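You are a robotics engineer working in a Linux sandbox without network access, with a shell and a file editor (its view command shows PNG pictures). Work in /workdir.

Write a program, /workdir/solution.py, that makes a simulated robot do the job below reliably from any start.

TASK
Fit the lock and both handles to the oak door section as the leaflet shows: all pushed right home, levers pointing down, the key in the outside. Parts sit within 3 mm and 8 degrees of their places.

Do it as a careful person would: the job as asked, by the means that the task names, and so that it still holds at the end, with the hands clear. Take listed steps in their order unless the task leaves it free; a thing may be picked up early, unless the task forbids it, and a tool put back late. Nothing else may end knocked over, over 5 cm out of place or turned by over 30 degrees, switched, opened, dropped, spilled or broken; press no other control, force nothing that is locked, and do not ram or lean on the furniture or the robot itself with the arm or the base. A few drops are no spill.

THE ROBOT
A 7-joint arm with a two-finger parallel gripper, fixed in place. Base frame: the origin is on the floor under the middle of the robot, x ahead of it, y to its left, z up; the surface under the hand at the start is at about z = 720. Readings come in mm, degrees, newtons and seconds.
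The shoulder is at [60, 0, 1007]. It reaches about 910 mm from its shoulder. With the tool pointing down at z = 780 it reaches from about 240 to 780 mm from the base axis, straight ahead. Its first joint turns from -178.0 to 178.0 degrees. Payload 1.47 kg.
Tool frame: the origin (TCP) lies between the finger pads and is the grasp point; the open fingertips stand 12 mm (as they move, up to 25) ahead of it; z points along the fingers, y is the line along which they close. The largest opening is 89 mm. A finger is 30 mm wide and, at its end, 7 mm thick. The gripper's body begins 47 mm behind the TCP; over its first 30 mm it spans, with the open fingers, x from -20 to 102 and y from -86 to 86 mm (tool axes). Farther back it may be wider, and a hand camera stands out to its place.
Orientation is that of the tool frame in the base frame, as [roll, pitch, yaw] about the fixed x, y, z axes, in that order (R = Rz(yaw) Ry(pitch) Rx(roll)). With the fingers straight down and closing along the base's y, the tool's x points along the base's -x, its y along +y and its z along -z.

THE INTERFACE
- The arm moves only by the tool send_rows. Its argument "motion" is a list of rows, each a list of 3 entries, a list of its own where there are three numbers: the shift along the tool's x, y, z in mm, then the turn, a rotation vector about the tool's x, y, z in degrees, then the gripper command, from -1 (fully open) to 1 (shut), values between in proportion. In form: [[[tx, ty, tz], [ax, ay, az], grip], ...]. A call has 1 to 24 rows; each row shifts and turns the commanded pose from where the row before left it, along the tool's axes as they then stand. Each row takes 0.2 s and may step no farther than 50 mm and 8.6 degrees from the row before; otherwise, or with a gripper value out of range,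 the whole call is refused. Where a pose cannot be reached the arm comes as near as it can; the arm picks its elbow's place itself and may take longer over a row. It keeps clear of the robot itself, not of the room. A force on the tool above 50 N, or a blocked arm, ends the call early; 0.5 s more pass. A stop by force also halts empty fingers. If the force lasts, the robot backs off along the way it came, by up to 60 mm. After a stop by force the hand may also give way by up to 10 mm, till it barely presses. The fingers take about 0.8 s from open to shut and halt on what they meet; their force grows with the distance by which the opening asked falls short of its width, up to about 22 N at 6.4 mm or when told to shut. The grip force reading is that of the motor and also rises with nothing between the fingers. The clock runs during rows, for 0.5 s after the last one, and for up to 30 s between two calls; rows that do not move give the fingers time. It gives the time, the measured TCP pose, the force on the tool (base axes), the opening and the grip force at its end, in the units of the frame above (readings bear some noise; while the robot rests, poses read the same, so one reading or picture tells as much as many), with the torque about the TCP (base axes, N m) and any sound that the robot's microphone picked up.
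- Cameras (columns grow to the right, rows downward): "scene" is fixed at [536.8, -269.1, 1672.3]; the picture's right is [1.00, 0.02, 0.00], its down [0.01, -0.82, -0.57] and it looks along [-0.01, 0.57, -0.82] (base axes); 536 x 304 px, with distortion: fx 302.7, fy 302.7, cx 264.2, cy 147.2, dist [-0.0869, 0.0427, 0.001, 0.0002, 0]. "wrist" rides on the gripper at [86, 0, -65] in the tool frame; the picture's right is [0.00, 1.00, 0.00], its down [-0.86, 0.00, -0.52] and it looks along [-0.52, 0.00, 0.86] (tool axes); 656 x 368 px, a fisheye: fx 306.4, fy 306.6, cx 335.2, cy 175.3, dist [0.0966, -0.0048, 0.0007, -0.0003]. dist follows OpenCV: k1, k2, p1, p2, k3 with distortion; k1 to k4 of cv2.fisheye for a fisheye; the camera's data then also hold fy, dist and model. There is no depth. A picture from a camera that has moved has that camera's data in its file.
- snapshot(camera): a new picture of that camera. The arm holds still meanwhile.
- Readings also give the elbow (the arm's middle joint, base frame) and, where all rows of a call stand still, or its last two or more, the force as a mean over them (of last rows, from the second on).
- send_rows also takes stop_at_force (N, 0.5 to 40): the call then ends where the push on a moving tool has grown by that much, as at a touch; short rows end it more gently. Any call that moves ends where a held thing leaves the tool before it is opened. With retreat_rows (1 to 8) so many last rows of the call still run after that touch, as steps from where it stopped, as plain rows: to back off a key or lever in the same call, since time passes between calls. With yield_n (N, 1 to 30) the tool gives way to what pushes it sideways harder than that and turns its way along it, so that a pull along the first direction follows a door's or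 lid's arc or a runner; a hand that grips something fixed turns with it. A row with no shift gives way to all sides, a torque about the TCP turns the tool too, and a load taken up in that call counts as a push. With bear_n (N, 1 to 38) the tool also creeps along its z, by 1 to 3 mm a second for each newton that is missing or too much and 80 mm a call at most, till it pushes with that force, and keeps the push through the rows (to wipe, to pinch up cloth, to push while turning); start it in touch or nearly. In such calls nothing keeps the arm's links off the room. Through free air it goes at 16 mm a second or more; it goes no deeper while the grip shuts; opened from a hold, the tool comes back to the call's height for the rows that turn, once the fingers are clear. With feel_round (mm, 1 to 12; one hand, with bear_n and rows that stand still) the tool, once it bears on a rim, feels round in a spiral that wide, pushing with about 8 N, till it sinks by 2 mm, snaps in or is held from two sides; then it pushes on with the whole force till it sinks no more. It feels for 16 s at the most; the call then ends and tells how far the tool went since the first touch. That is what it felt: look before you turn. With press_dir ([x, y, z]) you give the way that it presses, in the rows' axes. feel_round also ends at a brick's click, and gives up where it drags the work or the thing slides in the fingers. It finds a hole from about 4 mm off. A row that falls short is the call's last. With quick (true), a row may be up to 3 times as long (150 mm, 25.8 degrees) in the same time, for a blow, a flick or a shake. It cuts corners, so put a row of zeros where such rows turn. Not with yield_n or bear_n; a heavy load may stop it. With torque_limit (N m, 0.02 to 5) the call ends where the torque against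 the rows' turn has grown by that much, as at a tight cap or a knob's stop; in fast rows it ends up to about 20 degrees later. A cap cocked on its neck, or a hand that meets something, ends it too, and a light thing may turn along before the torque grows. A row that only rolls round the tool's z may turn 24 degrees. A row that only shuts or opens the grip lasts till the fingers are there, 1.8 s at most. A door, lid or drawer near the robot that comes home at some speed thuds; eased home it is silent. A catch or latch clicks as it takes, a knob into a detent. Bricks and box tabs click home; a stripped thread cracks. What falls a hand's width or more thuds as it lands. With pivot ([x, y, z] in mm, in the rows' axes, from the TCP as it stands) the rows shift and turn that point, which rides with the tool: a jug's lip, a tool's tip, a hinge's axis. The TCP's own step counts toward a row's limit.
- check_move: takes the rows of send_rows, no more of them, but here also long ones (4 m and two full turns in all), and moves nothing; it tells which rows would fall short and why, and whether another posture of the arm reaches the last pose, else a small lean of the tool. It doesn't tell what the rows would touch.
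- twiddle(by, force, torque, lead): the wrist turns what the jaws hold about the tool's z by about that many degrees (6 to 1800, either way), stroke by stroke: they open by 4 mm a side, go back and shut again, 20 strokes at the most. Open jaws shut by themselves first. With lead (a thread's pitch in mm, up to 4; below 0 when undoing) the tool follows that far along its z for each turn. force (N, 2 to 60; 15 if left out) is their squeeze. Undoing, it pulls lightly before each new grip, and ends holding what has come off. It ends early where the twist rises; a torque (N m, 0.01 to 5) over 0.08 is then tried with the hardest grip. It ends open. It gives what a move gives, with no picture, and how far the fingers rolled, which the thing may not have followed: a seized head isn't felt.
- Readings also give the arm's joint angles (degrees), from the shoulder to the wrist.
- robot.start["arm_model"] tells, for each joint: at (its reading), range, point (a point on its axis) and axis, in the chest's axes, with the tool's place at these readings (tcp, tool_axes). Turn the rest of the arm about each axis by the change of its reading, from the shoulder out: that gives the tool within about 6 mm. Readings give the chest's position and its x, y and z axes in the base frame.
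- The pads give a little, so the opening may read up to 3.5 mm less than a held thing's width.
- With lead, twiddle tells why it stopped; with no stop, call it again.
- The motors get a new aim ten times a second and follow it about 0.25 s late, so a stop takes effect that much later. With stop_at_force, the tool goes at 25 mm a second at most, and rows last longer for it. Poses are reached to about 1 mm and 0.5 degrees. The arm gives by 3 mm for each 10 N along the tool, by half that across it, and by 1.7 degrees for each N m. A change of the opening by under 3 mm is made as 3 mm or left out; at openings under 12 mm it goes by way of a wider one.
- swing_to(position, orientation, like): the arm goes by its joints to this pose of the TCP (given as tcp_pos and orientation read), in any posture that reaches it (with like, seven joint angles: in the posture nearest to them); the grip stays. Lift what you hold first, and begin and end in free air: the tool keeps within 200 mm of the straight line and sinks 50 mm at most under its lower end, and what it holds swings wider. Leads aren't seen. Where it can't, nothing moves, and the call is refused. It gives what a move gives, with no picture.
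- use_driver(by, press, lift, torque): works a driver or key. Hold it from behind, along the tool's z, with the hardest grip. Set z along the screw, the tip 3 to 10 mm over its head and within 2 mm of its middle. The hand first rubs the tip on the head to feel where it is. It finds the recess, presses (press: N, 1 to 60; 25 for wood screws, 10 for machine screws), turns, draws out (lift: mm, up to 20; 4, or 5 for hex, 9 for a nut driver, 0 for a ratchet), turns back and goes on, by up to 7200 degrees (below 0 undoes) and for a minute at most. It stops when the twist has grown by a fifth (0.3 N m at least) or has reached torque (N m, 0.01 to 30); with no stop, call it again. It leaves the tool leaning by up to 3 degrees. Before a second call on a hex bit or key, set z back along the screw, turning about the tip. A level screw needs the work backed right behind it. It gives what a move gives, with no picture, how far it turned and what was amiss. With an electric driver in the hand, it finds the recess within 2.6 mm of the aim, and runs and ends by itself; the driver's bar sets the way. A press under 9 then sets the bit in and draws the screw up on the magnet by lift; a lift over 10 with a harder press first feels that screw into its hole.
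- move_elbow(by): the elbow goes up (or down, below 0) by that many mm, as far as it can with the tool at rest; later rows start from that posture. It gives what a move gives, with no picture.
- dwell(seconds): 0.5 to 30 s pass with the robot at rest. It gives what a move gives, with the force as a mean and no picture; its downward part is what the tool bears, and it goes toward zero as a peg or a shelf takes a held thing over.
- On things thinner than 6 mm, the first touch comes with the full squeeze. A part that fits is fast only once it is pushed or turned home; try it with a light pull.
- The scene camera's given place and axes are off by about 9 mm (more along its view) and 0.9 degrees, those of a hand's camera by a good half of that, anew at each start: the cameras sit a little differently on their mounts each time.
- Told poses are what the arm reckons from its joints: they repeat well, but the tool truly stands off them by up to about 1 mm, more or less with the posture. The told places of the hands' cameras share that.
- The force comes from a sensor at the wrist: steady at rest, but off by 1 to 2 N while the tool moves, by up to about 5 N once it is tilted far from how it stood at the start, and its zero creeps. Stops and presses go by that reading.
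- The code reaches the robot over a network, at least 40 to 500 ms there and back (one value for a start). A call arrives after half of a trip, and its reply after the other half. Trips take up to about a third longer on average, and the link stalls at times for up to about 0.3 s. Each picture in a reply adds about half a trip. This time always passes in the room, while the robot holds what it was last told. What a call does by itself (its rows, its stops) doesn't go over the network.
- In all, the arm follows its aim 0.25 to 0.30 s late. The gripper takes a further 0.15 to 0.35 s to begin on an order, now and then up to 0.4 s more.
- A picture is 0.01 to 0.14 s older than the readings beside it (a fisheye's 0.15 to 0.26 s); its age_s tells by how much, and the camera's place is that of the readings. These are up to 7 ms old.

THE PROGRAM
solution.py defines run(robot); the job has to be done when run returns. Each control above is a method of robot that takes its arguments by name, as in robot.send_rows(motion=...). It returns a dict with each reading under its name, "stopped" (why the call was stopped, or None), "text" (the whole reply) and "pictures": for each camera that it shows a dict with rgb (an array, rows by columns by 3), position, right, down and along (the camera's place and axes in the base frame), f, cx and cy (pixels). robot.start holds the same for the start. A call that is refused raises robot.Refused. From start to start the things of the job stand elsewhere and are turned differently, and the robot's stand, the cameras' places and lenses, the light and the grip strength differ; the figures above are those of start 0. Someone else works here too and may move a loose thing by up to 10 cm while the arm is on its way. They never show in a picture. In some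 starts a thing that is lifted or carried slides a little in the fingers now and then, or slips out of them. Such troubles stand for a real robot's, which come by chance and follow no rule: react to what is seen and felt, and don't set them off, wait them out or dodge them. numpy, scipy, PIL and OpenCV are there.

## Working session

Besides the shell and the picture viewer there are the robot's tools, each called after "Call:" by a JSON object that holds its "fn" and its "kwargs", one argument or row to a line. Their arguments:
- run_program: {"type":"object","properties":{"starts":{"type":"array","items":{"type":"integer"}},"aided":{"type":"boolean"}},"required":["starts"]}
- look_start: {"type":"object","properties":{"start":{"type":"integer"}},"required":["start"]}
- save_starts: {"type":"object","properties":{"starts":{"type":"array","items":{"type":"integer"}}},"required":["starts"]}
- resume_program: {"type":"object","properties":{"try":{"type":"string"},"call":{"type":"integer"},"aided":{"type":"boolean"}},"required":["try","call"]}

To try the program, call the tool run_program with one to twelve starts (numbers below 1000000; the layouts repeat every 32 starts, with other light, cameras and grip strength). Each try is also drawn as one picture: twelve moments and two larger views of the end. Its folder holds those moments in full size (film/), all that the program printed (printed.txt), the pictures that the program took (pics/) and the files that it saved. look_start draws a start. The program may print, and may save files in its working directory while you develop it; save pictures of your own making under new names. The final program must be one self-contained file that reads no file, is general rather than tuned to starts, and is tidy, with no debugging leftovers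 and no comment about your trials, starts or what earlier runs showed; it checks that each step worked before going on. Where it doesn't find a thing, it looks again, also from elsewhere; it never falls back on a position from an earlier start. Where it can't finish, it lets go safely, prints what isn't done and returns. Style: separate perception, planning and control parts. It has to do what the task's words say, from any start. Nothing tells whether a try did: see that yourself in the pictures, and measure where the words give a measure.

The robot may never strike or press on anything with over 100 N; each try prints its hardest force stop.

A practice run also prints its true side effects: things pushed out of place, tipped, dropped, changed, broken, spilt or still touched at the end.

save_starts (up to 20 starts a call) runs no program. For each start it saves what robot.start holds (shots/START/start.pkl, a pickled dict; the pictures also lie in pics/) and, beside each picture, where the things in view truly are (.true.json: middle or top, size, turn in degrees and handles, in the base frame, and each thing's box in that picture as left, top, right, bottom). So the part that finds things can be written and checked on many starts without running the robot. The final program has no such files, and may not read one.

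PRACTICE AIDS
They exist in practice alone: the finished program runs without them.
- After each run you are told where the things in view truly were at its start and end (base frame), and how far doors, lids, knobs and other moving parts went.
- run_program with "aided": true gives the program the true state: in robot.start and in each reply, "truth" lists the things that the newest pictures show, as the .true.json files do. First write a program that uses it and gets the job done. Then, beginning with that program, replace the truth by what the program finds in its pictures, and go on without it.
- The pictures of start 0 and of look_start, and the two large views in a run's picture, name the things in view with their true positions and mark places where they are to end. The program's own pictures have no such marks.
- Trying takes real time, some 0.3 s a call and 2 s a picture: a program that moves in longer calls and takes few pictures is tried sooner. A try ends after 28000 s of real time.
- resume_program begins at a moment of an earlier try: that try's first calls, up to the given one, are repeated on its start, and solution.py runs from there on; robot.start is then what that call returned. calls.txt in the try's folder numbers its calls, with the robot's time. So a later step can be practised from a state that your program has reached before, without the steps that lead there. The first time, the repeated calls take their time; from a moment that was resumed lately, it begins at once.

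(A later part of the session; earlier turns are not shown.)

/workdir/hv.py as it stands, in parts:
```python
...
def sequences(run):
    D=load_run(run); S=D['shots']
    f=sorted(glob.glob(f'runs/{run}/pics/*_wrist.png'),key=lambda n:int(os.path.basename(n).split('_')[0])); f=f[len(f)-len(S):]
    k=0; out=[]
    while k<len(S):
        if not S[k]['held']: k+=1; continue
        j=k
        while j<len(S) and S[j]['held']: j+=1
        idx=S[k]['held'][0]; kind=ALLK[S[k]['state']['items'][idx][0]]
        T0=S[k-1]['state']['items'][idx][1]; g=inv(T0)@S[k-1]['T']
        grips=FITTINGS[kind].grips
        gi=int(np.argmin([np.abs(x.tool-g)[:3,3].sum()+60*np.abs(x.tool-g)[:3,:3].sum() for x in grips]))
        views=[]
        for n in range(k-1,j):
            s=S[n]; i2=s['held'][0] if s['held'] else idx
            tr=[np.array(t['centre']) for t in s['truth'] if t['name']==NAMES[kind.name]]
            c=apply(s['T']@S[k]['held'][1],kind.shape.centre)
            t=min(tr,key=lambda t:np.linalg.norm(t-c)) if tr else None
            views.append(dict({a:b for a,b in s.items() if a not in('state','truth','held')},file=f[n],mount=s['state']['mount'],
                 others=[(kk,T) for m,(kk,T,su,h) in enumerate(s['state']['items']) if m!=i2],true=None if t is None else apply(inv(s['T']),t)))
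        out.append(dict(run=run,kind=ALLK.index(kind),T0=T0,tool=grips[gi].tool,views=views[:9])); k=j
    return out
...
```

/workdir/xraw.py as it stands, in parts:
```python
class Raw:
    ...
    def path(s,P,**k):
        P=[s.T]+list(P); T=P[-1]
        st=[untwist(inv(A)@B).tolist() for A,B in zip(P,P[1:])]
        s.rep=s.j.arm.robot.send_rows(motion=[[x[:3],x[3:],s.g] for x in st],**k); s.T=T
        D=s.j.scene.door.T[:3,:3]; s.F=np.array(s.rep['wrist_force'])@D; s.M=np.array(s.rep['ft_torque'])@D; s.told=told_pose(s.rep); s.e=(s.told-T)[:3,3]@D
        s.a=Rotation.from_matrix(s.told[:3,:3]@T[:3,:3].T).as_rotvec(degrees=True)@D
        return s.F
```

Call:
{"fn": "run_program", "kwargs": {
  "starts": [100,101,102,103,104,105,106,107,108,109,110,111],
  "aided": false
}}

```text
start 100: the program ran to its end; ended at 2238 s after 1121 calls; force stops 0; side effects: none; picture: runs/051_start100/film.png
truly, at the start (base frame, mm): sash lock middle [256.0, 720.0, 772.0], turned -26.0 degrees; square spindle middle [686.0, 311.0, 747.0], turned -34.0 degrees; lock cylinder middle [652.0, 243.0, 751.0], turned -34.0 degrees; lever rose middle [228.0, 533.0, 754.0], turned 17.0 degrees; keyhole plate middle [337.0, 669.0, 754.0], turned -26.0 degrees; steel lever middle [353.0, 557.0, 735.0], turned -36.0 degrees; lever rose middle [575.0, 360.0, 754.0], turned 39.0 degrees; keyhole plate middle [571.0, 274.0, 754.0], turned -34.0 degrees; steel lever middle [486.0, 180.0, 791.0], turned -34.0 degrees; door key middle [600.0, 188.0, 747.0], turned -34.0 degrees
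truly, at the end (base frame, mm): sash lock middle [442.0, 435.0, 879.0], turned -45.0 degrees; square spindle middle [467.0, 460.0, 860.0], turned 133.0 degrees; lock cylinder middle [414.0, 408.0, 860.0], turned -46.0 degrees; lever rose middle [482.0, 446.0, 860.0], turned -45.0 degrees; keyhole plate middle [244.0, 451.0, 745.0], turned 62.0 degrees; steel lever middle [353.0, 557.0, 735.0], turned -36.0 degrees; lever rose middle [453.0, 475.0, 860.0], turned 135.0 degrees; keyhole plate middle [396.0, 427.0, 859.0], turned -45.0 degrees; steel lever middle [486.0, 180.0, 791.0], turned -34.0 degrees; door key middle [600.0, 188.0, 747.0], turned -34.0 degrees; lock board middle [288.0, 671.0, 752.0], turned -26.0 degrees; leaflet middle [786.0, 455.0, 853.0], turned -45.0 degrees; cylinder board middle [597.0, 232.0, 752.0], turned -34.0 degrees
truly, parts that move: brown sample box lid flap turns from 90 (shut) to 0 (open) degrees: 0 at the start, 0 to 0 on the way, 0 at the end
Trying again: the fingers had no room at the keyhole plate.
Trying again: the fingers had no room at the keyhole plate.
Trying again: the fingers had no room at the keyhole plate.
Trying again: something is not where it was.
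Trying again: the fingers had no room at the keyhole plate.
Trying again: the fingers had no room at the keyhole plate.
Trying again: the fingers had no room at the keyhole plate.
Trying again: something is not where it was.
Trying again: there is no way to get at the keyhole plate.
Trying again: there is no way to get at the keyhole plate.
Trying again: the fingers had no room at the keyhole plate.
Trying again: there is no way to get at the keyhole plate.
Trying again: there is no way to get at the keyhole plate.
Trying again: the fingers had no room at the keyhole plate.
Trying again: the fingers had no room at the keyhole plate.
Trying again: there is no way to get at the keyhole plate.
Trying again: there is no way to get at the keyhole plate.
Trying again: the fingers had no room at the keyhole plate.
Trying again: there is no way to get at the keyhole plate.
Trying again: the fingers had no room at the keyhole plate.
Trying again: there is no way to get at the keyhole plate.
Trying again: the fingers had no room at the keyhole plate.
Trying again: there is no way to get at the keyhole plate.
Trying again: the fingers had no room at the keyhole plate.
Trying again: there is no way to get at the keyhole plate.
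Trying again: the fingers had no room at the keyhole plate.
Trying again: there is no way to get at the keyhole plate.
Not fitted: keyhole plate, lever, lever, key.

start 101: the program ran to its end; ended at 1731 s after 1031 calls; force stops 0; side effects: none; picture: runs/051_start101/film.png
truly, at the start (base frame, mm): sash lock middle [275.0, 611.0, 772.0], turned -45.0 degrees; square spindle middle [786.0, 205.0, 747.0], turned -52.0 degrees; lock cylinder middle [734.0, 150.0, 751.0], turned -52.0 degrees; lever rose middle [191.0, 646.0, 734.0], turned 135.0 degrees; keyhole plate middle [335.0, 537.0, 754.0], turned -45.0 degrees; steel lever middle [370.0, 459.0, 735.0], turned -137.0 degrees; lever rose middle [453.0, 179.0, 745.0], turned 35.0 degrees; keyhole plate middle [665.0, 204.0, 754.0], turned -52.0 degrees; steel lever middle [488.0, 89.0, 733.0], turned 129.0 degrees; door key middle [667.0, 113.0, 747.0], turned -52.0 degrees
truly, at the end (base frame, mm): sash lock middle [513.0, 364.0, 879.0], turned -45.0 degrees; lock cylinder middle [486.0, 338.0, 860.0], turned -46.0 degrees; lever rose middle [524.0, 404.0, 860.0], turned 135.0 degrees; keyhole plate middle [467.0, 357.0, 859.0], turned -45.0 degrees; steel lever middle [496.0, 432.0, 806.0], turned 135.0 degrees; steel lever middle [582.0, 347.0, 806.0], turned -45.0 degrees; lock board middle [289.0, 554.0, 752.0], turned -44.0 degrees; leaflet middle [832.0, 410.0, 853.0], turned -44.0 degrees; cylinder board middle [678.0, 157.0, 752.0], turned -52.0 degrees
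truly, parts that move: brown sample box lid flap turns from 90 (shut) to 0 (open) degrees: 0 at the start, 0 to 0 on the way, 0 at the end
Trying again: something is not where it was.
All parts are fitted and home.

start 102: the program ran to its end; ended at 1391 s after 859 calls; force stops 0; side effects: none; picture: runs/051_start102/film.png
truly, at the start (base frame, mm): sash lock middle [274.0, 582.0, 772.0], turned -68.0 degrees; square spindle middle [721.0, 185.0, 747.0], turned -44.0 degrees; lock cylinder middle [675.0, 124.0, 751.0], turned -44.0 degrees; lever rose middle [143.0, 404.0, 745.0], turned -155.0 degrees; keyhole plate middle [300.0, 490.0, 754.0], turned -68.0 degrees; steel lever middle [191.0, 427.0, 791.0], turned 112.0 degrees; lever rose middle [763.0, 86.0, 745.0], turned 120.0 degrees; keyhole plate middle [601.0, 169.0, 754.0], turned -44.0 degrees; steel lever middle [428.0, 207.0, 729.0], turned -8.0 degrees; door key middle [614.0, 79.0, 747.0], turned -44.0 degrees; lock board middle [265.0, 524.0, 752.0], turned -68.0 degrees
truly, at the end (base frame, mm): sash lock middle [442.0, 364.0, 879.0], turned -45.0 degrees; lock cylinder middle [415.0, 337.0, 860.0], turned -45.0 degrees; lever rose middle [453.0, 404.0, 860.0], turned 135.0 degrees; keyhole plate middle [435.0, 318.0, 859.0], turned -45.0 degrees; steel lever middle [510.0, 346.0, 806.0], turned -45.0 degrees; lever rose middle [482.0, 375.0, 860.0], turned -45.0 degrees; keyhole plate middle [396.0, 356.0, 859.0], turned -45.0 degrees; steel lever middle [426.0, 433.0, 806.0], turned 135.0 degrees; door key middle [444.0, 317.0, 859.0], turned -45.0 degrees; lock board middle [264.0, 524.0, 752.0], turned -68.0 degrees
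truly, parts that move: brown sample box lid flap turns from 90 (shut) to 0 (open) degrees: 0 at the start, 0 to 0 on the way, 0 at the end
All parts are fitted and home.

start 103: the program ran to its end; ended at 1536 s after 846 calls; force stops 0; side effects: none; picture: runs/051_start103/film.png
truly, at the start (base frame, mm): sash lock middle [229.0, 674.0, 772.0], turned -57.0 degrees; square spindle middle [630.0, 205.0, 747.0], turned -46.0 degrees; lock cylinder middle [583.0, 146.0, 751.0], turned -46.0 degrees; lever rose middle [180.0, 409.0, 745.0], turned 81.0 degrees; keyhole plate middle [193.0, 570.0, 754.0], turned -47.0 degrees; steel lever middle [113.0, 472.0, 791.0], turned 133.0 degrees; lever rose middle [368.0, 253.0, 745.0], turned 47.0 degrees; keyhole plate middle [509.0, 193.0, 754.0], turned -46.0 degrees; steel lever middle [407.0, 119.0, 791.0], turned -46.0 degrees; door key middle [520.0, 103.0, 747.0], turned -46.0 degrees; cylinder board middle [526.0, 147.0, 752.0], turned -46.0 degrees; leaflet middle [667.0, 412.0, 853.0], turned -49.0 degrees
truly, at the end (base frame, mm): sash lock middle [336.0, 400.0, 879.0], turned -45.0 degrees; lock cylinder middle [308.0, 373.0, 860.0], turned -45.0 degrees; lever rose middle [347.0, 439.0, 860.0], turned 135.0 degrees; keyhole plate middle [328.0, 354.0, 859.0], turned -45.0 degrees; steel lever middle [319.0, 468.0, 807.0], turned 135.0 degrees; lever rose middle [376.0, 410.0, 860.0], turned -45.0 degrees; keyhole plate middle [290.0, 392.0, 859.0], turned -45.0 degrees; steel lever middle [404.0, 382.0, 806.0], turned -45.0 degrees; door key middle [337.0, 354.0, 859.0], turned -45.0 degrees; lock board middle [147.0, 589.0, 752.0], turned -47.0 degrees; leaflet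 middle [667.0, 412.0, 853.0], turned -49.0 degrees
truly, parts that move: brown sample box lid flap turns from 90 (shut) to 0 (open) degrees: 0 at the start, 0 to 0 on the way, 0 at the end; brown sample box right lid wing turns from 90 (shut) to 0 (open) degrees: 0 at the start, 0 to 0 on the way, 0 at the end
All parts are fitted and home.

start 104: the program ran to its end; ended at 1694 s after 940 calls; force stops 0; side effects: none; picture: runs/051_start104/film.png
truly, at the start (base frame, mm): sash lock middle [279.0, 771.0, 772.0], turned 119.0 degrees; square spindle middle [748.0, 250.0, 747.0], turned -47.0 degrees; lock cylinder middle [700.0, 191.0, 751.0], turned -47.0 degrees; lever rose middle [314.0, 508.0, 745.0], turned -115.0 degrees; keyhole plate middle [295.0, 621.0, 754.0], turned -45.0 degrees; steel lever middle [219.0, 521.0, 791.0], turned 135.0 degrees; lever rose middle [517.0, 264.0, 745.0], turned 131.0 degrees; keyhole plate middle [627.0, 239.0, 754.0], turned -47.0 degrees; steel lever middle [430.0, 252.0, 729.0], turned -86.0 degrees; door key middle [637.0, 149.0, 747.0], turned -47.0 degrees
truly, at the end (base frame, mm): sash lock middle [442.0, 435.0, 879.0], turned -45.0 degrees; lock cylinder middle [415.0, 408.0, 860.0], turned -45.0 degrees; lever rose middle [453.0, 475.0, 860.0], turned 135.0 degrees; keyhole plate middle [434.0, 389.0, 859.0], turned -45.0 degrees; steel lever middle [511.0, 417.0, 806.0], turned -45.0 degrees; lever rose middle [482.0, 446.0, 860.0], turned -45.0 degrees; keyhole plate middle [395.0, 428.0, 859.0], turned -45.0 degrees; steel lever middle [425.0, 502.0, 806.0], turned 135.0 degrees; door key middle [444.0, 388.0, 859.0], turned -45.0 degrees; lock board middle [249.0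, 639.0, 752.0], turned -45.0 degrees; leaflet middle [795.0, 448.0, 853.0], turned -45.0 degrees
truly, parts that move: brown sample box lid flap turns from 90 (shut) to 0 (open) degrees: 0 at the start, 0 to 0 on the way, 0 at the end
All parts are fitted and home.

start 105: the program ran to its end; ended at 1545 s after 922 calls; force stops 0; side effects: none; picture: runs/051_start105/film.png
truly, at the start (base frame, mm): sash lock middle [230.0, 666.0, 772.0], turned -62.0 degrees; square spindle middle [642.0, 245.0, 747.0], turned -43.0 degrees; lock cylinder middle [598.0, 183.0, 751.0], turned -43.0 degrees; lever rose middle [112.0, 564.0, 754.0], turned -124.0 degrees; keyhole plate middle [265.0, 577.0, 754.0], turned -62.0 degrees; steel lever middle [161.0, 402.0, 729.0], turned 9.0 degrees; lever rose middle [427.0, 226.0, 745.0], turned 53.0 degrees; keyhole plate middle [522.0, 226.0, 754.0], turned -43.0 degrees; steel lever middle [381.0, 229.0, 740.0], turned -118.0 degrees; door key middle [538.0, 137.0, 747.0], turned -43.0 degrees; leaflet middle [35.0, 814.0, 838.0], turned -135.0 degrees; lock board middle [226.0, 607.0, 752.0], turned -62.0 degrees
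truly, at the end (base frame, mm): sash lock middle [407.0, 400.0, 879.0], turned -45.0 degrees; lock cylinder middle [380.0, 373.0, 860.0], turned -45.0 degrees; lever rose middle [418.0, 439.0, 860.0], turned 135.0 degrees; keyhole plate middle [360.0, 393.0, 859.0], turned -45.0 degrees; steel lever middle [388.0, 468.0, 806.0], turned 136.0 degrees; lever rose middle [447.0, 410.0, 860.0], turned -45.0 degrees; keyhole plate middle [399.0, 354.0, 859.0], turned -45.0 degrees; steel lever middle [475.0, 383.0, 806.0], turned -44.0 degrees; door key middle [408.0, 353.0, 859.0], turned -45.0 degrees; lock board middle [226.0, 607.0, 752.0], turned -62.0 degrees; leaflet middle [740.0, 423.0, 853.0], turned -45.0 degrees
truly, parts that move: brown sample box lid flap turns from 90 (shut) to 0 (open) degrees: 0 at the start, 0 to 0 on the way, 0 at the end
All parts are fitted and home.

start 106: the program ran to its end; ended at 1464 s after 831 calls; force stops 0; side effects: none; picture: runs/051_start106/film.png
truly, at the start (base frame, mm): sash lock middle [86.0, 766.0, 772.0], turned -41.0 degrees; square spindle middle [676.0, 312.0, 747.0], turned -41.0 degrees; lock cylinder middle [634.0, 249.0, 751.0], turned -41.0 degrees; lever rose middle [167.0, 443.0, 745.0], turned 25.0 degrees; keyhole plate middle [161.0, 665.0, 754.0], turned -44.0 degrees; steel lever middle [238.0, 539.0, 735.0], turned -147.0 degrees; lever rose middle [354.0, 377.0, 745.0], turned -48.0 degrees; keyhole plate middle [557.0, 289.0, 754.0], turned -41.0 degrees; steel lever middle [354.0, 312.0, 729.0], turned 117.0 degrees; door key middle [576.0, 200.0, 747.0], turned -41.0 degrees
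truly, at the end (base frame, mm): sash lock middle [371.0, 506.0, 879.0], turned -45.0 degrees; lock cylinder middle [344.0, 478.0, 860.0], turned -44.0 degrees; lever rose middle [382.0, 545.0, 860.0], turned 135.0 degrees; keyhole plate middle [364.0, 459.0, 859.0], turned -45.0 degrees; steel lever middle [440.0, 489.0, 806.0], turned -43.0 degrees; lever rose middle [411.0, 516.0, 860.0], turned -45.0 degrees; keyhole plate middle [325.0, 497.0, 859.0], turned -45.0 degrees; steel lever middle [353.0, 572.0, 806.0], turned 136.0 degrees; door key middle [373.0, 459.0, 859.0], turned -44.0 degrees; lock board middle [115.0, 682.0, 752.0], turned -44.0 degrees; leaflet middle [724.0, 521.0, 853.0], turned -45.0 degrees
truly, parts that move: brown sample box lid flap turns from 90 (shut) to 0 (open) degrees: 0 at the start, 0 to 0 on the way, 0 at the end
All parts are fitted and home.

start 107: the program ran to its end; ended at 1659 s after 890 calls; force stops 0; side effects: none; picture: runs/051_start107/film.png
truly, at the start (base frame, mm): sash lock middle [455.0, 319.0, 731.0], turned 91.0 degrees; square spindle middle [522.0, -428.0, 747.0], turned -87.0 degrees; lock cylinder middle [448.0, -442.0, 751.0], turned -87.0 degrees; lever rose middle [530.0, 54.0, 745.0], turned 2.0 degrees; keyhole plate middle [449.0, 124.0, 754.0], turned -91.0 degrees; steel lever middle [302.0, 6.0, 735.0], turned 64.0 degrees; lever rose middle [534.0, -279.0, 745.0], turned -174.0 degrees; keyhole plate middle [423.0, -358.0, 754.0], turned -87.0 degrees; steel lever middle [346.0, -214.0, 729.0], turned -83.0 degrees; door key middle [372.0, -434.0, 747.0], turned -87.0 degrees
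truly, at the end (base frame, mm): sash lock middle [470.0, -105.0, 879.0], turned -90.0 degrees; lock cylinder middle [431.0, -105.0, 860.0], turned -89.0 degrees; lever rose middle [506.0, -84.0, 860.0], turned 90.0 degrees; keyhole plate middle [431.0, -77.0, 859.0], turned -90.0 degrees; steel lever middle [505.0, -45.0, 806.0], turned 91.0 degrees; steel lever middle [506.0, -166.0, 806.0], turned -90.0 degrees; lock board middle [429.0, 170.0, 752.0], turned -91.0 degrees
truly, parts that move: brown sample box lid flap turns from 90 (shut) to 0 (open) degrees: 0 at the start, 0 to 0 on the way, 0 at the end
All parts are fitted and home.

start 108: the program ran to its end; ended at 1469 s after 867 calls; force stops 0; side effects: none; picture: runs/051_start108/film.png
truly, at the start (base frame, mm): sash lock middle [277.0, 649.0, 772.0], turned -62.0 degrees; square spindle middle [702.0, 159.0, 747.0], turned -46.0 degrees; lock cylinder middle [654.0, 100.0, 751.0], turned -46.0 degrees; lever rose middle [365.0, 526.0, 745.0], turned -68.0 degrees; keyhole plate middle [312.0, 560.0, 754.0], turned -62.0 degrees; steel lever middle [262.0, 416.0, 730.0], turned 176.0 degrees; lever rose middle [448.0, -4.0, 745.0], turned -121.0 degrees; keyhole plate middle [581.0, 148.0, 754.0], turned -46.0 degrees; steel lever middle [359.0, 119.0, 729.0], turned 18.0 degrees; door key middle [592.0, 57.0, 747.0], turned -46.0 degrees
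truly, at the end (base frame, mm): sash lock middle [407.0, 329.0, 879.0], turned -45.0 degrees; lock cylinder middle [380.0, 302.0, 860.0], turned -44.0 degrees; lever rose middle [418.0, 369.0, 860.0], turned 135.0 degrees; keyhole plate middle [399.0, 283.0, 859.0], turned -45.0 degrees; steel lever middle [390.0, 397.0, 806.0], turned 136.0 degrees; lever rose middle [447.0, 340.0, 860.0], turned -45.0 degrees; keyhole plate middle [361.0, 321.0, 859.0], turned -45.0 degrees; steel lever middle [476.0, 312.0, 806.0], turned -44.0 degrees; door key middle [409.0, 283.0, 859.0], turned -45.0 degrees; lock board middle [274.0, 591.0, 752.0], turned -62.0 degrees; leaflet middle [748.0, 355.0, 853.0], turned -46.0 degrees
truly, parts that move: brown sample box lid flap turns from 90 (shut) to 0 (open) degrees: 0 at the start, 0 to 0 on the way, 0 at the end; brown sample box right lid wing turns from 90 (shut) to 0 (open) degrees: 0 at the start, 0 to 0 on the way, 0 at the end; brown sample box lid turns from 90 (shut) to 0 (open) degrees: 0 at the start, 0 to 0 on the way, 0 at the end; brown sample box left lid wing turns from 90 (shut) to 0 (open) degrees: 0 at the start, 0 to 0 on the way, 0 at the end
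All parts are fitted and home.

start 109: the program ran to its end; ended at 1398 s after 810 calls; force stops 0; side effects: none; picture: runs/051_start109/film.png
truly, at the start (base frame, mm): sash lock middle [519.0, 260.0, 772.0], turned -86.0 degrees; square spindle middle [643.0, -324.0, 747.0], turned -81.0 degrees; lock cylinder middle [570.0, -346.0, 751.0], turned -81.0 degrees; lever rose middle [336.0, 161.0, 745.0], turned -157.0 degrees; keyhole plate middle [528.0, 202.0, 754.0], turned -98.0 degrees; steel lever middle [402.0, 201.0, 791.0], turned 82.0 degrees; lever rose middle [455.0, -208.0, 745.0], turned -15.0 degrees; keyhole plate middle [537.0, -265.0, 754.0], turned -81.0 degrees; steel lever middle [366.0, -218.0, 729.0], turned 103.0 degrees; door key middle [494.0, -345.0, 747.0], turned -81.0 degrees
truly, at the end (base frame, mm): sash lock middle [570.0, -5.0, 879.0], turned -90.0 degrees; lock cylinder middle [532.0, -4.0, 860.0], turned -90.0 degrees; lever rose middle [606.0, 16.0, 860.0], turned 90.0 degrees; keyhole plate middle [532.0, 23.0, 859.0], turned -90.0 degrees; steel lever middle [606.0, -66.0, 806.0], turned -90.0 degrees; lever rose middle [606.0, -26.0, 860.0], turned -90.0 degrees; keyhole plate middle [532.0, -32.0, 859.0], turned -90.0 degrees; steel lever middle [605.0, 55.0, 807.0], turned 91.0 degrees; door key middle [538.0, -39.0, 859.0], turned -90.0 degrees; lock board middle [514.0, 249.0, 752.0], turned -98.0 degrees; leaflet middle [818.0, -206.0, 853.0], turned -91.0 degrees
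truly, parts that move: brown sample box lid flap turns from 90 (shut) to 0 (open) degrees: 0 at the start, 0 to 0 on the way, 0 at the end
Trying again: something is not where it was.
All parts are fitted and home.

start 110: the program ran to its end; ended at 1644 s after 882 calls; force stops 0; side effects: none; picture: runs/051_start110/film.png
truly, at the start (base frame, mm): sash lock middle [450.0, 189.0, 772.0], turned -73.0 degrees; square spindle middle [536.0, -437.0, 747.0], turned -84.0 degrees; lock cylinder middle [462.0, -455.0, 751.0], turned -84.0 degrees; lever rose middle [356.0, -28.0, 745.0], turned 117.0 degrees; keyhole plate middle [511.0, 148.0, 754.0], turned -83.0 degrees; steel lever middle [388.0, 53.0, 729.0], turned 95.0 degrees; lever rose middle [364.0, -240.0, 745.0], turned 130.0 degrees; keyhole plate middle [433.0, -373.0, 754.0], turned -84.0 degrees; steel lever middle [300.0, -302.0, 729.0], turned 123.0 degrees; door key middle [386.0, -451.0, 747.0], turned -84.0 degrees
truly, at the end (base frame, mm): sash lock middle [470.0, -105.0, 879.0], turned -90.0 degrees; lock cylinder middle [432.0, -104.0, 860.0], turned -90.0 degrees; lever rose middle [506.0, -84.0, 860.0], turned 90.0 degrees; keyhole plate middle [432.0, -77.0, 859.0], turned -90.0 degrees; steel lever middle [506.0, -166.0, 806.0], turned -91.0 degrees; lever rose middle [506.0, -126.0, 860.0], turned -90.0 degrees; keyhole plate middle [432.0, -132.0, 859.0], turned -90.0 degrees; steel lever middle [506.0, -45.0, 806.0], turned 90.0 degrees; door key middle [438.0, -139.0, 859.0], turned -90.0 degrees; lock board middle [486.0, 190.0, 752.0], turned -83.0 degrees; leaflet middle [718.0, -325.0, 853.0], turned -90.0 degrees
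truly, parts that move: brown sample box lid flap turns from 90 (shut) to 0 (open) degrees: 0 at the start, 0 to 0 on the way, 0 at the end
All parts are fitted and home.

start 111: the program ran to its end; ended at 1491 s after 833 calls; force stops 0; side effects: none; picture: runs/051_start111/film.png
truly, at the start (base frame, mm): sash lock middle [290.0, 684.0, 768.0], turned -99.0 degrees; square spindle middle [741.0, 162.0, 747.0], turned -47.0 degrees; lock cylinder middle [692.0, 104.0, 751.0], turned -47.0 degrees; lever rose middle [241.0, 317.0, 745.0], turned 32.0 degrees; keyhole plate middle [416.0, 559.0, 754.0], turned -48.0 degrees; steel lever middle [335.0, 463.0, 791.0], turned 132.0 degrees; lever rose middle [517.0, 293.0, 745.0], turned -62.0 degrees; keyhole plate middle [620.0, 153.0, 754.0], turned -47.0 degrees; steel lever middle [440.0, 206.0, 729.0], turned -22.0 degrees; door key middle [628.0, 63.0, 747.0], turned -47.0 degrees
truly, at the end (base frame, mm): sash lock middle [442.0, 364.0, 879.0], turned -45.0 degrees; lock cylinder middle [414.0, 338.0, 860.0], turned -46.0 degrees; lever rose middle [482.0, 375.0, 860.0], turned -45.0 degrees; keyhole plate middle [395.0, 357.0, 859.0], turned -45.0 degrees; steel lever middle [510.0, 346.0, 806.0], turned -45.0 degrees; lever rose middle [453.0, 404.0, 860.0], turned 135.0 degrees; keyhole plate middle [434.0, 318.0, 859.0], turned -45.0 degrees; steel lever middle [425.0, 432.0, 806.0], turned 135.0 degrees; door key middle [444.0, 317.0, 859.0], turned -45.0 degrees; lock board middle [372.0, 579.0, 752.0], turned -48.0 degrees
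truly, parts that move: brown sample box lid flap turns from 90 (shut) to 0 (open) degrees: 0 at the start, 0 to 0 on the way, 0 at the end; brown sample box right lid wing turns from 90 (shut) to 0 (open) degrees: 0 at the start, 0 to 0 on the way, 0 at the end; brown sample box lid turns from 90 (shut) to 0 (open) degrees: 0 at the start, 0 to 0 on the way, 0 at the end
All parts are fitted and home.
```

View /workdir/runs/051_start100/film.png

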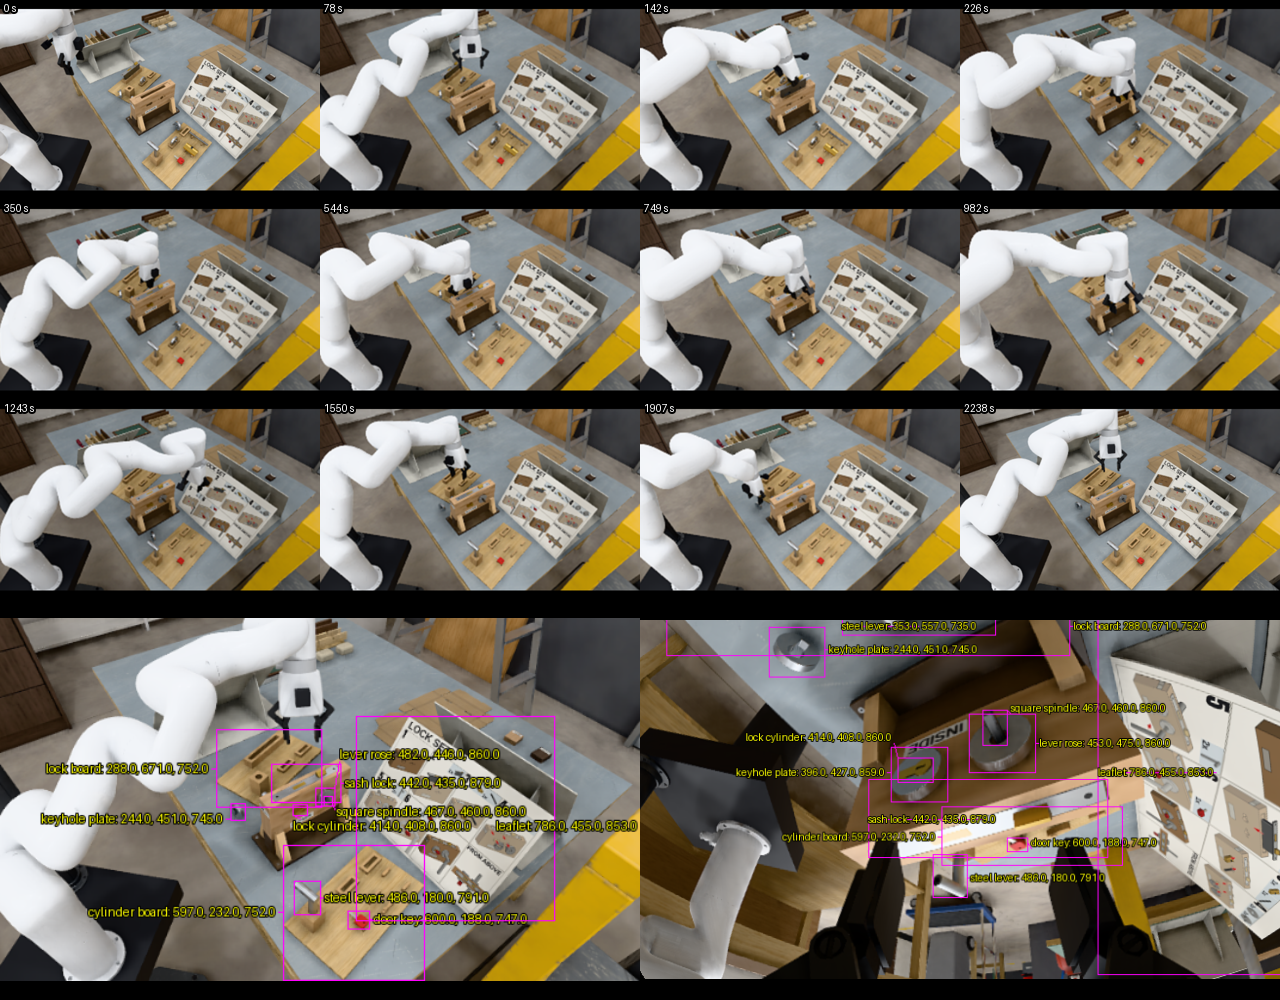

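```bash
cd /workdir && ls runs/051_start100 && ls runs/051_start100/pics | wc -l && ls runs/051_start100/film && wc -l runs/051_start100/calls.txt && sed -n 1,5p runs/051_start100/calls.txt | cut -c1-300; ls runs/051_start100/pics | tail -5; cat src/debug.py
```

```text
calls.txt
film
film.png
pics
printed.txt
solution.py
666
00_0s.png
01_78s.png
02_142s.png
03_226s.png
04_350s.png
05_544s.png
06_749s.png
07_982s.png
08_1243s.png
09_1550s.png
10_1907s.png
11_2238s.png
1121 runs/051_start100/calls.txt
1 2.9 s swing_to
2 3.0 s snapshot
3 4.5 s swing_to
4 4.6 s snapshot
5 6.2 s swing_to
994_wrist.png
996_wrist.json
996_wrist.png
998_wrist.json
998_wrist.png


# ---------------- development harness ----------------
import pickle, time, base64, traceback, zlib
np.set_printoptions(suppress=True, linewidth=200, precision=1)
class Cap(Exception): pass
_print=print
def print(*a,**k):
    import sys
    if sys.exc_info()[0] is not None and sys.exc_info()[0] not in (Setback,Cap) and 'file' not in k: L('ERROR',traceback.format_exc())
    if 'file' in k or not a[0].startswith('Trying'): _print(*a,**k)
class G: capped=0; trace=None; calls=0; truth=[]; shots=[]; job=None; t0=0; log=None; clock=0; text=''
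def L(*a):
    print(f'[{G.calls}]',*a,file=G.log,flush=True)
class Counting:
    def __init__(s,r): s.r=r; s.start=r.start; s.Refused=r.Refused
    def __getattr__(s,n):
        f=getattr(s.r,n)
        def g(**k):
            if (G.clock>CAP or time.process_time()>1300) and not G.capped: G.capped=1; L('CAP'); raise Cap()
            rep=f(**k); G.calls+=1; G.clock=rep.get('clock',G.clock)
            if n=='snapshot':
                G.truth=rep.get('truth') or []; G.view={a:b for a,b in rep['pictures']['wrist'].items() if a!='rgb'}
            else:
                G.text=rep['text']; G.trace is not None and G.trace.append(f"{rep['tcp_pos'][2]%10:.1f}/{rep['wrist_force'][2]:.1f}"); ex=[l for l in G.text.split('\n') if any(w in l for w in('sound','hear','click','thud'))]
                if (rep['stopped'] and 'as much as was asked' not in rep['stopped']) or ex: L('   stop:',str(rep['stopped']).replace('stopped in ','').replace('the force on the tool changed by as much as was asked','F').replace('; the commanded pose now lies on the row\'s line, as far along as the tool got','')[:110],'F',np.array(rep['wrist_force']),ex)
            return rep
        return g
ALLK=(DOOR,)+BOARDS+LEAFLETS+PARTS
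NAMES={'lock':'sash lock','cylinder':'lock cylinder','spindle':'square spindle','keyhole plate':'keyhole plate','rose':'lever rose','lever':'steel lever','key':'door key'}
def terr(item):
    e=[item.centre-x['centre'] for x in G.truth if x['name']==NAMES.get(item.kind.name,item.kind.name)]
    return min(e,key=np.linalg.norm) if e else None
def tdepth(i):
    e=terr(Item(i.kind,G.job.scene.home_of(i))); return '' if e is None else f'{-e@G.job.scene.home_of(i)[:3,:3]@i.kind.entry:.1f}'
def state(job):
    sc=job.scene
    return dict(items=[(ALLK.index(i.kind),i.T,i.support,i.home) for i in sc.items],mount=job.arm.mount.T,opening=job.arm.opening,calls=G.calls,tool=job.arm.tool,lost=[(ALLK.index(i.kind),i.T,i.support,i.home) for i in sc.lost])
def wrapm(cls,name,before=None,after=None):
    f=getattr(cls,name)
    def g(*a,**k):
        t=time.process_time(); b=before(*a,**k) if before else None
        r=f(*a,**k)
        if after: after(r,b,time.process_time()-t,*a,**k)
        return r
    setattr(cls,name,g)
def dl(T): return apply(inv(G.job.scene.foot),T[:3,3]).round()
def desc(m):
    if m is None: return 'NONE'
    f=lambda s:f"{steepness(s.tool):.0f}/{wrap(heading(s.tool[:,0])-heading(s.tool[:3,3]-(60,0,0))):.0f} {s.cost:.1f}" if s else '-'
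    if m.site is None: return f'CLEAR c{m.cost:.1f} take {f(m.take)}'
    return f"{'HOME%d'%m.site.home if m.site.home is not None else 'st'+str(dl(m.site.T))} c{m.cost:.1f} take {f(m.take)} leave {f(m.leave)} sh{m.leave.short:.0f}"
def _pic(r,b,t,arm):
    if len(G.shots)%10==9: save()
    G.shots.append(dict(G.view,call=G.calls,q=arm.q,T=arm.tool,width=arm.width,truth=G.truth,state=state(G.job),held=G.job.load and G.job.load.part in G.job.scene.items and (G.job.scene.items.index(G.job.load.part),G.job.load.held)))
wrapm(Arm,'picture',None,_pic)
def _adv(job,part,*a):
    G.states[G.calls]=dict(state(job),bench=job.scene.bench); save()
    L(f'== {part.kind.name} at {dl(shift(part.centre))} clock {G.clock:.0f} cpu {time.process_time():.0f} wall {time.time()-G.t0:.0f}')
wrapm(Job,'advance',_adv)
wrapm(Job,'survey',None,lambda r,b,t,job:L('survey',f'door {job.scene.door.T[:3,3]} {job.scene.door.support:.2f}',' '.join(f'{i.kind.name[:4]} {i.support:.2f}' for i in job.scene.items[1:]),f'{t:.0f}s'))
wrapm(Scene,'review',lambda sc,*a:{i:i.T for i in sc.items},lambda r,b,t,sc,P,*a:L(' review',len(P),' '.join(f"{i.kind.name[:6]} {i.support:.2f} d{np.linalg.norm(apply(T,i.shape.centre)-i.centre):.1f}/{gap_between(T,i.T)[1]:.0f}"+(' GONE' if i not in sc.items else '') for i,T in b.items() if T is not i.T),f'{t:.0f}s'))
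def allerr(i,P):
    e=[np.linalg.norm(i.centre-x['centre']) for s in G.shots[-len(P):] for x in s['truth'] if x['name']==NAMES.get(i.kind.name,i.kind.name)]
    return min(e,default=-1)
wrapm(Scene,'find_missing',lambda sc,*a,**k:list(sc.items),lambda r,b,t,sc,P,*a,**k:L(' found',' '.join(f'{i.kind.name[:6]} {i.support:.2f} {dl(shift(i.centre))} up{i.T[2,:3].round(2)} e{allerr(i,P):.0f}' if i.kind in PARTS and k else i.kind.name[:4] for i in sc.items if i not in b),f'{t:.0f}s'))
wrapm(Scene,'seek',None,lambda r,b,t,sc,kind,spots,P,o,tumbled=False:tumbled and L('  tumbled',kind.name,len(spots),r and f'{r.support:.2f} e{allerr(r,P):.0f}',f'{t:.0f}s'))
wrapm(Scene,'find_hanging',None,lambda r,b,t,sc,p,P:(p.home is not None or p.kind is LOCK) and L('  hanging',p.kind.name,f'{p.support:.2f}',not sc.lacks(p.kind)))
wrapm(Planner,'clearing',None,lambda r,b,t,*a:L(' clearing',desc(r),f'{t:.0f}s'))
wrapm(Planner,'parking',None,lambda r,b,t,*a:L(' parking',desc(r),f'{t:.0f}s'))
wrapm(Job,'nudge',lambda job,p:L(' nudge',p.kind.name,dl(shift(p.centre))),lambda r,b,t,job,p:L(' nudged',dl(shift(p.centre)),f'{t:.0f}s'))
def _search(job,*a):
    G.states[G.calls]=dict(state(job),bench=job.scene.bench); save(); L('== search',[i.kind.name for i in job.scene.lost],[k.name for k in job.scene.missing()])
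wrapm(Job,'search',_search)
wrapm(Planner,'next_move',None,lambda r,b,t,pl,part,grip=None,stops=2,at=None:at is None and L(' plan',desc(r),f'{t:.0f}s'))
wrapm(Planner,'carry_on',None,lambda r,b,t,*a:L(' carry',desc(r)))
wrapm(Planner,'route',None,lambda r,b,t,*a:(r is None or t>2) and L(' route',r and len(r),f'{t:.0f}s','q',G.job.arm.q))
wrapm(Scene,'confirm',lambda sc,p,pic:p.T,lambda r,b,t,sc,p,pic:L(f' confirm {r}',untwist(inv(b)@p.T),'err',terr(p)))
def _see(r,b,t,ld,v):
    it=Item(ld.part.kind,G.job.arm.tool@ld.held); e=terr(it)
    L(f' held {ld.supports[-1]:.2f} w{G.job.arm.width:.1f}',untwist(inv(b)@ld.held),'err',None if e is None else e@G.job.scene.door.T[:3,:3],'SLID' if len(ld.views)==1 and len(ld.supports)>1 else '','DOUBT' if ld.in_doubt else '')
wrapm(Load,'see',lambda ld,v:ld.held,_see)
def _td(r,b,t,arm,reach,force):
    L(f'  touch {force}',None if r is None else f'{b[2,3]-r[2,3]:.2f}',' '.join(G.trace) if G.verbose>1 else ''); G.trace=None
def _td0(arm,*a): G.trace=[]; return arm.tool
wrapm(Arm,'touch_down',_td0,_td)
wrapm(Job,'aim',None,lambda r,b,t,job,site:L('  aim',(r-site.T)[:3,3]@job.scene.door.T[:3,:3],untwist(inv(site.T)@r)[3:]))
wrapm(Scene,'register',lambda sc,pic,base:pic.tool,lambda r,b,t,sc,pic,base:base is not None and G.verbose and L('  reg',(r-b)[:3,3]@sc.door.T[:3,:3]))
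wrapm(Scene,'target',None,lambda r,b,t,sc,p,site,pic:p.kind.anchor and site.home is not None and L('  anchor',(r-site.T)[:3,3]@sc.door.T[:3,:3]))
wrapm(Job,'lead',None,lambda r,b,t,job,T,site,short,*a:(abs(r-short)>0.8 or a[0]==1.2 or short==site.depth+4) and L(f'  lead {short:.1f} -> {r:.1f} F',job.arm.force@job.scene.door.T[:3,:3],'off',(T-site.T)[:3,3]@job.scene.door.T[:3,:3]))
wrapm(Job,'push',lambda job,p,w,f:L(' push',p.kind.name,f))
wrapm(Arm,'slide',None,lambda r,b,t,arm,goal,step,force=None:not r and not G.job.load and L(f'  slide stop {gap_between(arm.tool,goal)[0]:.1f} short F',arm.force@G.job.scene.door.T[:3,:3]))
wrapm(Arm,'press',lambda arm,*a:(arm.tool,arm.force),lambda r,b,t,arm,goal,force:L(f'  press {force} moved',(arm.tool-b[0])[:3,3]@G.job.scene.door.T[:3,:3],'left',(goal-arm.tool)[:3,3]@G.job.scene.door.T[:3,:3]))
wrapm(Job,'pick',None,lambda r,b,t,job,*a:L(' picked F',job.arm.force))
def _insp(r,b,t,sc,P):
    L(' inspect',len(P),' '.join(f"{i.kind.name[:6]}{i.home} {i.support:.2f} {untwist(inv(sc.home_of(i))@i.T)[:3]@i.kind.entry:.1f}({tdepth(i)})" for i,T in b.items() if T is not i.T),'PROUD',[p.kind.name for p in r],'LOST',[i.kind.name for i in b if i not in sc.items],f'{t:.0f}s')
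wrapm(Scene,'inspect',lambda sc,*a:{i:i.T for i in sc.fitted()},_insp)
def _init(s,*a):
    Exception.__init__(s,*a); L('SETBACK',*a)
Setback.__init__=_init
def save(): pickle.dump(dict(shots=G.shots,states=G.states,start=G.start),open('dev.pkl','wb'))
def run(robot):
    G.t0=time.time(); G.log=open('log.txt','w'); G.states={}; G.verbose=1; G.shots=[]; G.calls=0
    robot=Counting(robot)
    if RESUME:
        R=pickle.loads(zlib.decompress(base64.b64decode(RESUME))); robot.start=dict(robot.start,**R['start']); G.calls=R['calls']
    G.start={k:robot.start[k] for k in('arm_model','chest position')}; G.start['pictures']={'wrist':{k:v for k,v in robot.start['pictures']['wrist'].items() if k!='rgb'}}
    if RESUME and 'tcp_pos' not in robot.start: robot.start.update(robot.r.send_rows(motion=[[[0,0,0],[0,0,0],1-2*R['opening']/FULL_OPENING]]),pictures=G.start['pictures']); G.calls+=1
    job=G.job=Job(robot)
    if RESUME:
        sc=job.scene; job.arm.mount.T=R['mount']; job.arm.opening=R['opening']; sc.bench=R['bench']
        for k,T,s,h in R['items']: i=Item(ALLK[k],T); i.support=s; i.home=h; sc.items.append(i)
        for k,T,s,h in R.get('lost',[]): i=Item(ALLK[k],T); i.home=h; sc.lost.append(i)
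        sc.door=sc.items[0]; sc.put_up_walls(); job.survey=lambda:None
    if STOP is not None:
        global STEPS
        STEPS=STEPS[:STOP]
    try: job.run()
    except Exception: L(traceback.format_exc()); print(traceback.format_exc()[-200:])
    finally: L(f'END clock {G.clock:.0f} cpu {time.process_time():.0f} wall {time.time()-G.t0:.0f}'); save()
```

```bash
cd /workdir && awk '{print $1,$2,$4,$5,$6,$7,$8}' runs/051_start100/calls.txt | sed -n '330,720p' | awk '{printf "%s:%s:%s ", $1,$2,substr($3,1,2)}' | fold -w 220; echo; ls runs/051_start100/pics | head -5; cat runs/051_start100/pics/994_wrist.json; cat mv.py | head -40
```

```text
330:578.1:sn 331:583.8:sw 332:586.8:se 333:586.9:sn 334:588.9:sw 335:589.0:sn 336:591.6:sw 337:591.7:sn 338:596.9:se 339:597.7:se 340:599.1:sw 341:599.2:sn 342:602.3:se 343:602.4:sn 344:607.5:se 345:607.5:sn 346:609.3:se
 347:610.2:se 348:610.2:sn 349:613.5:se 350:613.6:sn 351:619.4:se 352:622.6:se 353:622.7:sn 354:625.1:se 355:625.9:se 356:626.7:se 357:628.1:se 358:630.1:se 359:631.0:se 360:631.8:se 361:632.6:se 362:633.4:se 363:634.2:s
e 364:635.0:se 365:635.8:se 366:636.6:se 367:637.5:se 368:638.3:se 369:639.1:se 370:640.5:se 371:642.1:se 372:645.0:se 373:645.0:sn 374:647.1:se 375:647.2:sn 376:648.4:se 377:653.2:se 378:657.1:se 379:675.1:se 380:675.9:
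se 381:676.7:se 382:677.5:se 383:678.3:se 384:680.0:se 385:680.8:se 386:682.6:se 387:684.2:se 388:685.6:se 389:686.5:se 390:687.6:sw 391:687.7:sn 392:691.0:se 393:694.2:se 394:695.7:se 395:697.1:se 396:698.3:se 397:699.3
:se 398:700.5:se 399:702.3:se 400:703.5:sw 401:703.6:sn 402:705.0:sw 403:706.4:sw 404:706.5:sn 405:709.6:sw 406:711.7:sw 407:711.8:sn 408:714.6:sw 409:714.7:sn 410:717.1:sw 411:717.2:sn 412:723.2:se 413:724.0:se 414:727.
6:sw 415:727.7:sn 416:730.8:se 417:730.8:sn 418:735.9:se 419:736.0:sn 420:738.0:se 421:738.8:se 422:738.9:sn 423:742.1:se 424:742.2:sn 425:747.9:se 426:749.3:se 427:749.4:sn 428:751.8:se 429:752.6:se 430:753.5:se 431:754
.3:se 432:755.1:se 433:755.9:se 434:756.7:se 435:757.5:se 436:758.4:se 437:759.2:se 438:760.0:se 439:761.4:se 440:763.4:se 441:764.2:se 442:765.6:se 443:767.3:se 444:770.1:se 445:770.2:sn 446:772.3:se 447:772.4:sn 448:77
3.6:se 449:778.6:se 450:783.6:se 451:784.4:se 452:785.9:se 453:786.7:se 454:788.3:se 455:790.1:se 456:791.5:se 457:792.3:se 458:794.4:se 459:794.4:sn 460:797.8:se 461:801.2:se 462:802.8:se 463:804.2:se 464:805.4:se 465:8
06.7:se 466:808.3:se 467:809.6:sw 468:809.6:sn 469:811.1:sw 470:812.5:sw 471:812.5:sn 472:815.2:sw 473:816.9:sw 474:817.0:sn 475:819.9:sw 476:820.0:sn 477:823.4:sw 478:823.4:sn 479:834.6:se 480:835.4:se 481:838.8:sw 482:
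840.4:se 483:840.5:sn 484:843.4:se 485:843.4:sn 486:848.3:se 487:848.4:sn 488:850.2:se 489:851.0:se 490:851.1:sn 491:854.4:se 492:854.4:sn 493:854.7:sn 494:856.5:se 495:862.0:se 496:866.4:se 497:867.6:se 498:868.4:se 499
:870.0:se 500:871.6:se 501:873.3:se 502:876.1:sw 503:876.2:sn 504:877.7:sw 505:879.0:sw 506:879.1:sn 507:881.5:sw 508:883.8:sw 509:883.9:sn 510:885.3:sw 511:886.6:sw 512:886.7:sn 513:890.6:sw 514:892.6:sw 515:894.6:se 51
6:894.7:sn 517:897.0:sw 518:897.1:sn 519:900.1:sw 520:900.1:sn 521:908.8:se 522:909.6:se 523:912.3:sw 524:913.9:se 525:914.0:sn 526:917.1:se 527:917.2:sn 528:922.0:se 529:922.1:sn 530:924.1:se 531:924.9:se 532:925.0:sn 5
33:928.3:se 534:928.4:sn 535:928.6:sn 536:930.4:se 537:935.8:se 538:940.3:se 539:941.5:se 540:942.4:se 541:944.2:se 542:945.8:se 543:947.5:se 544:950.3:sw 545:950.4:sn 546:951.9:sw 547:953.2:sw 548:953.3:sn 549:955.7:sw 
550:957.9:sw 551:958.0:sn 552:959.4:sw 553:960.8:sw 554:960.9:sn 555:965.2:sw 556:967.6:sw 557:969.6:se 558:969.6:sn 559:972.6:sw 560:972.7:sn 561:976.0:sw 562:976.1:sn 563:982.1:sw 564:982.1:sn 565:984.4:sw 566:984.5:sn
 567:986.7:sw 568:986.8:sn 569:991.1:sw 570:991.2:sn 571:992.7:sw 572:994.0:sw 573:994.1:sn 574:996.5:sw 575:998.8:sw 576:998.9:sn 577:1000.3:sw 578:1001.6:sw 579:1001.7:sn 580:1018.2:sw 581:1020.3:sw 582:1023.5:se 583:1
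023.6:sn 584:1025.5:sw 585:1025.6:sn 586:1029.0:sw 587:1029.1:sn 588:1032.2:se 589:1033.0:se 590:1035.3:sw 591:1036.9:se 592:1037.0:sn 593:1040.0:se 594:1040.1:sn 595:1045.0:se 596:1045.1:sn 597:1047.1:se 598:1047.9:se 5
99:1048.0:sn 600:1051.2:se 601:1051.3:sn 602:1051.5:sn 603:1054.8:se 604:1060.2:se 605:1064.6:se 606:1065.8:se 607:1066.6:se 608:1068.5:se 609:1070.3:se 610:1071.9:se 611:1074.8:sw 612:1074.9:sn 613:1076.4:sw 614:1077.7:
sw 615:1077.8:sn 616:1080.2:sw 617:1082.5:sw 618:1082.5:sn 619:1084.0:sw 620:1085.3:sw 621:1085.4:sn 622:1089.9:sw 623:1092.2:sw 624:1094.2:se 625:1094.3:sn 626:1097.3:sw 627:1097.3:sn 628:1100.7:sw 629:1100.8:sn 630:110
9.8:se 631:1110.7:se 632:1112.5:sw 633:1114.1:se 634:1114.1:sn 635:1117.0:se 636:1117.1:sn 637:1122.0:se 638:1122.0:sn 639:1124.0:se 640:1124.9:se 641:1124.9:sn 642:1128.2:se 643:1128.3:sn 644:1128.5:sn 645:1134.4:se 646
:1139.8:se 647:1142.8:se 648:1148.2:se 649:1152.6:se 650:1154.0:se 651:1154.8:se 652:1156.4:se 653:1158.1:se 654:1159.7:se 655:1162.6:sw 656:1162.7:sn 657:1164.2:sw 658:1165.5:sw 659:1165.6:sn 660:1168.0:sw 661:1170.2:sw
 662:1170.3:sn 663:1171.7:sw 664:1173.1:sw 665:1173.2:sn 666:1176.3:sw 667:1177.9:sw 668:1178.0:sn 669:1180.1:sw 670:1180.2:sn 671:1182.5:sw 672:1182.5:sn 673:1184.2:sw 674:1184.3:sn 675:1185.7:sw 676:1185.8:sn 677:1188.
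1:sw 678:1189.5:sw 679:1189.5:sn 680:1191.0:sw 681:1191.1:sn 682:1192.9:sw 683:1193.0:sn 684:1195.5:sw 685:1197.2:sw 686:1197.3:sn 687:1198.8:sw 688:1200.1:sw 689:1200.2:sn 690:1202.6:sw 691:1204.9:sw 692:1205.0:sn 693:1
206.4:sw 694:1207.7:sw 695:1207.8:sn 696:1242.6:sw 697:1245.0:se 698:1245.1:sn 699:1250.5:sw 700:1250.6:sn 701:1252.9:sw 702:1253.0:sn 703:1267.9:se 704:1268.7:se 705:1271.6:sw 706:1274.3:sw 707:1278.9:se 708:1282.6:se 7
09:1283.6:se 710:1289.0:se 711:1294.4:se 712:1296.6:se 713:1299.0:se 714:1301.2:sw 715:1301.3:sn 716:1303.3:sw 717:1305.4:sw 718:1305.5:sn 719:1308.8:sw 720:1308.8:sn 
000_scene.json
000_scene.png
000_wrist.json
000_wrist.png
002_wrist.json
{"position": [281.1, 528.9, 884.0], "right": [0.8692, -0.4916, 0.0549], "down": [-0.4465, -0.7319, 0.5149], "along": [-0.2128, -0.472, -0.8555], "f": 306.4, "cx": 335.2, "cy": 175.3, "fy": 306.6, "dist": [0.0966, -0.0048, 0.0007, -0.0003], "model": "fisheye", "age_s": 0.194}# mv.py RUN:call RUN:call ... -> ov.png ; takes the first picture at or after the call
from ov import *
kw=dict(a.split('=') for a in sys.argv[1:] if '=' in a); ims=[]; Ds={}
for a in [a for a in sys.argv[1:] if '=' not in a]:
    run,c=a.split(':'); run=run if '_' in run else kw['r']+'_start'+run
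    D=Ds.setdefault(run,None) or load_run(run); Ds[run]=D
    c=min(s['call'] for s in D['shots'] if s['call']>=int(c))
    p,sc,part,s=shot(run,D,c,kw.get('after','1')=='1')
    ims.append(draw(p,[] if 'plain' in kw else [i for i in sc.items if i.kind in PARTS or 'all' in kw],float(kw.get('scale',1)),eval(kw.get('crop','None')),others=sc.items,label=f'{run[9:]}:{c}'))
n=int(kw.get('cols',2)); ims+=[0*ims[0]]*(-len(ims)%n)
cv2.imwrite('ov.png',np.vstack([np.hstack(ims[i:i+n]) for i in range(0,len(ims),n)]))
```

```bash
cd /workdir && cat > pv.py <<'E'
# pv.py RUNDIR call call ... [cols= scale=] -> ov.png (plain pictures of a run without dev.pkl)
import sys,glob,os,cv2,numpy as np
kw=dict(a.split('=') for a in sys.argv[2:] if '=' in a); d='runs/'+sys.argv[1]
have=sorted(int(os.path.basename(f).split('_')[0]) for f in glob.glob(d+'/pics/*_wrist.png'))
ims=[]
for c in [int(a) for a in sys.argv[2:] if '=' not in a]:
    c=min(h for h in have if h>=c); im=cv2.imread(f'{d}/pics/{c:03d}_wrist.png'); s=float(kw.get('scale',1))
    im=cv2.resize(im,None,fx=s,fy=s,interpolation=cv2.INTER_AREA); cv2.putText(im,str(c),(5,18),0,0.6,(0,255,255),2); ims.append(im)
n=int(kw.get('cols',2)); ims+=[0*ims[0]]*(-len(ims)%n)
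cv2.imwrite('ov.png',np.vstack([np.hstack(ims[i:i+n]) for i in range(0,len(ims),n)]))
E
python3 pv.py 051_start100 474 476 478 487 492 516 528 534 558 583 596 602 625 638 644 698 cols=4 scale=0.7
```

```text
(no output)
```

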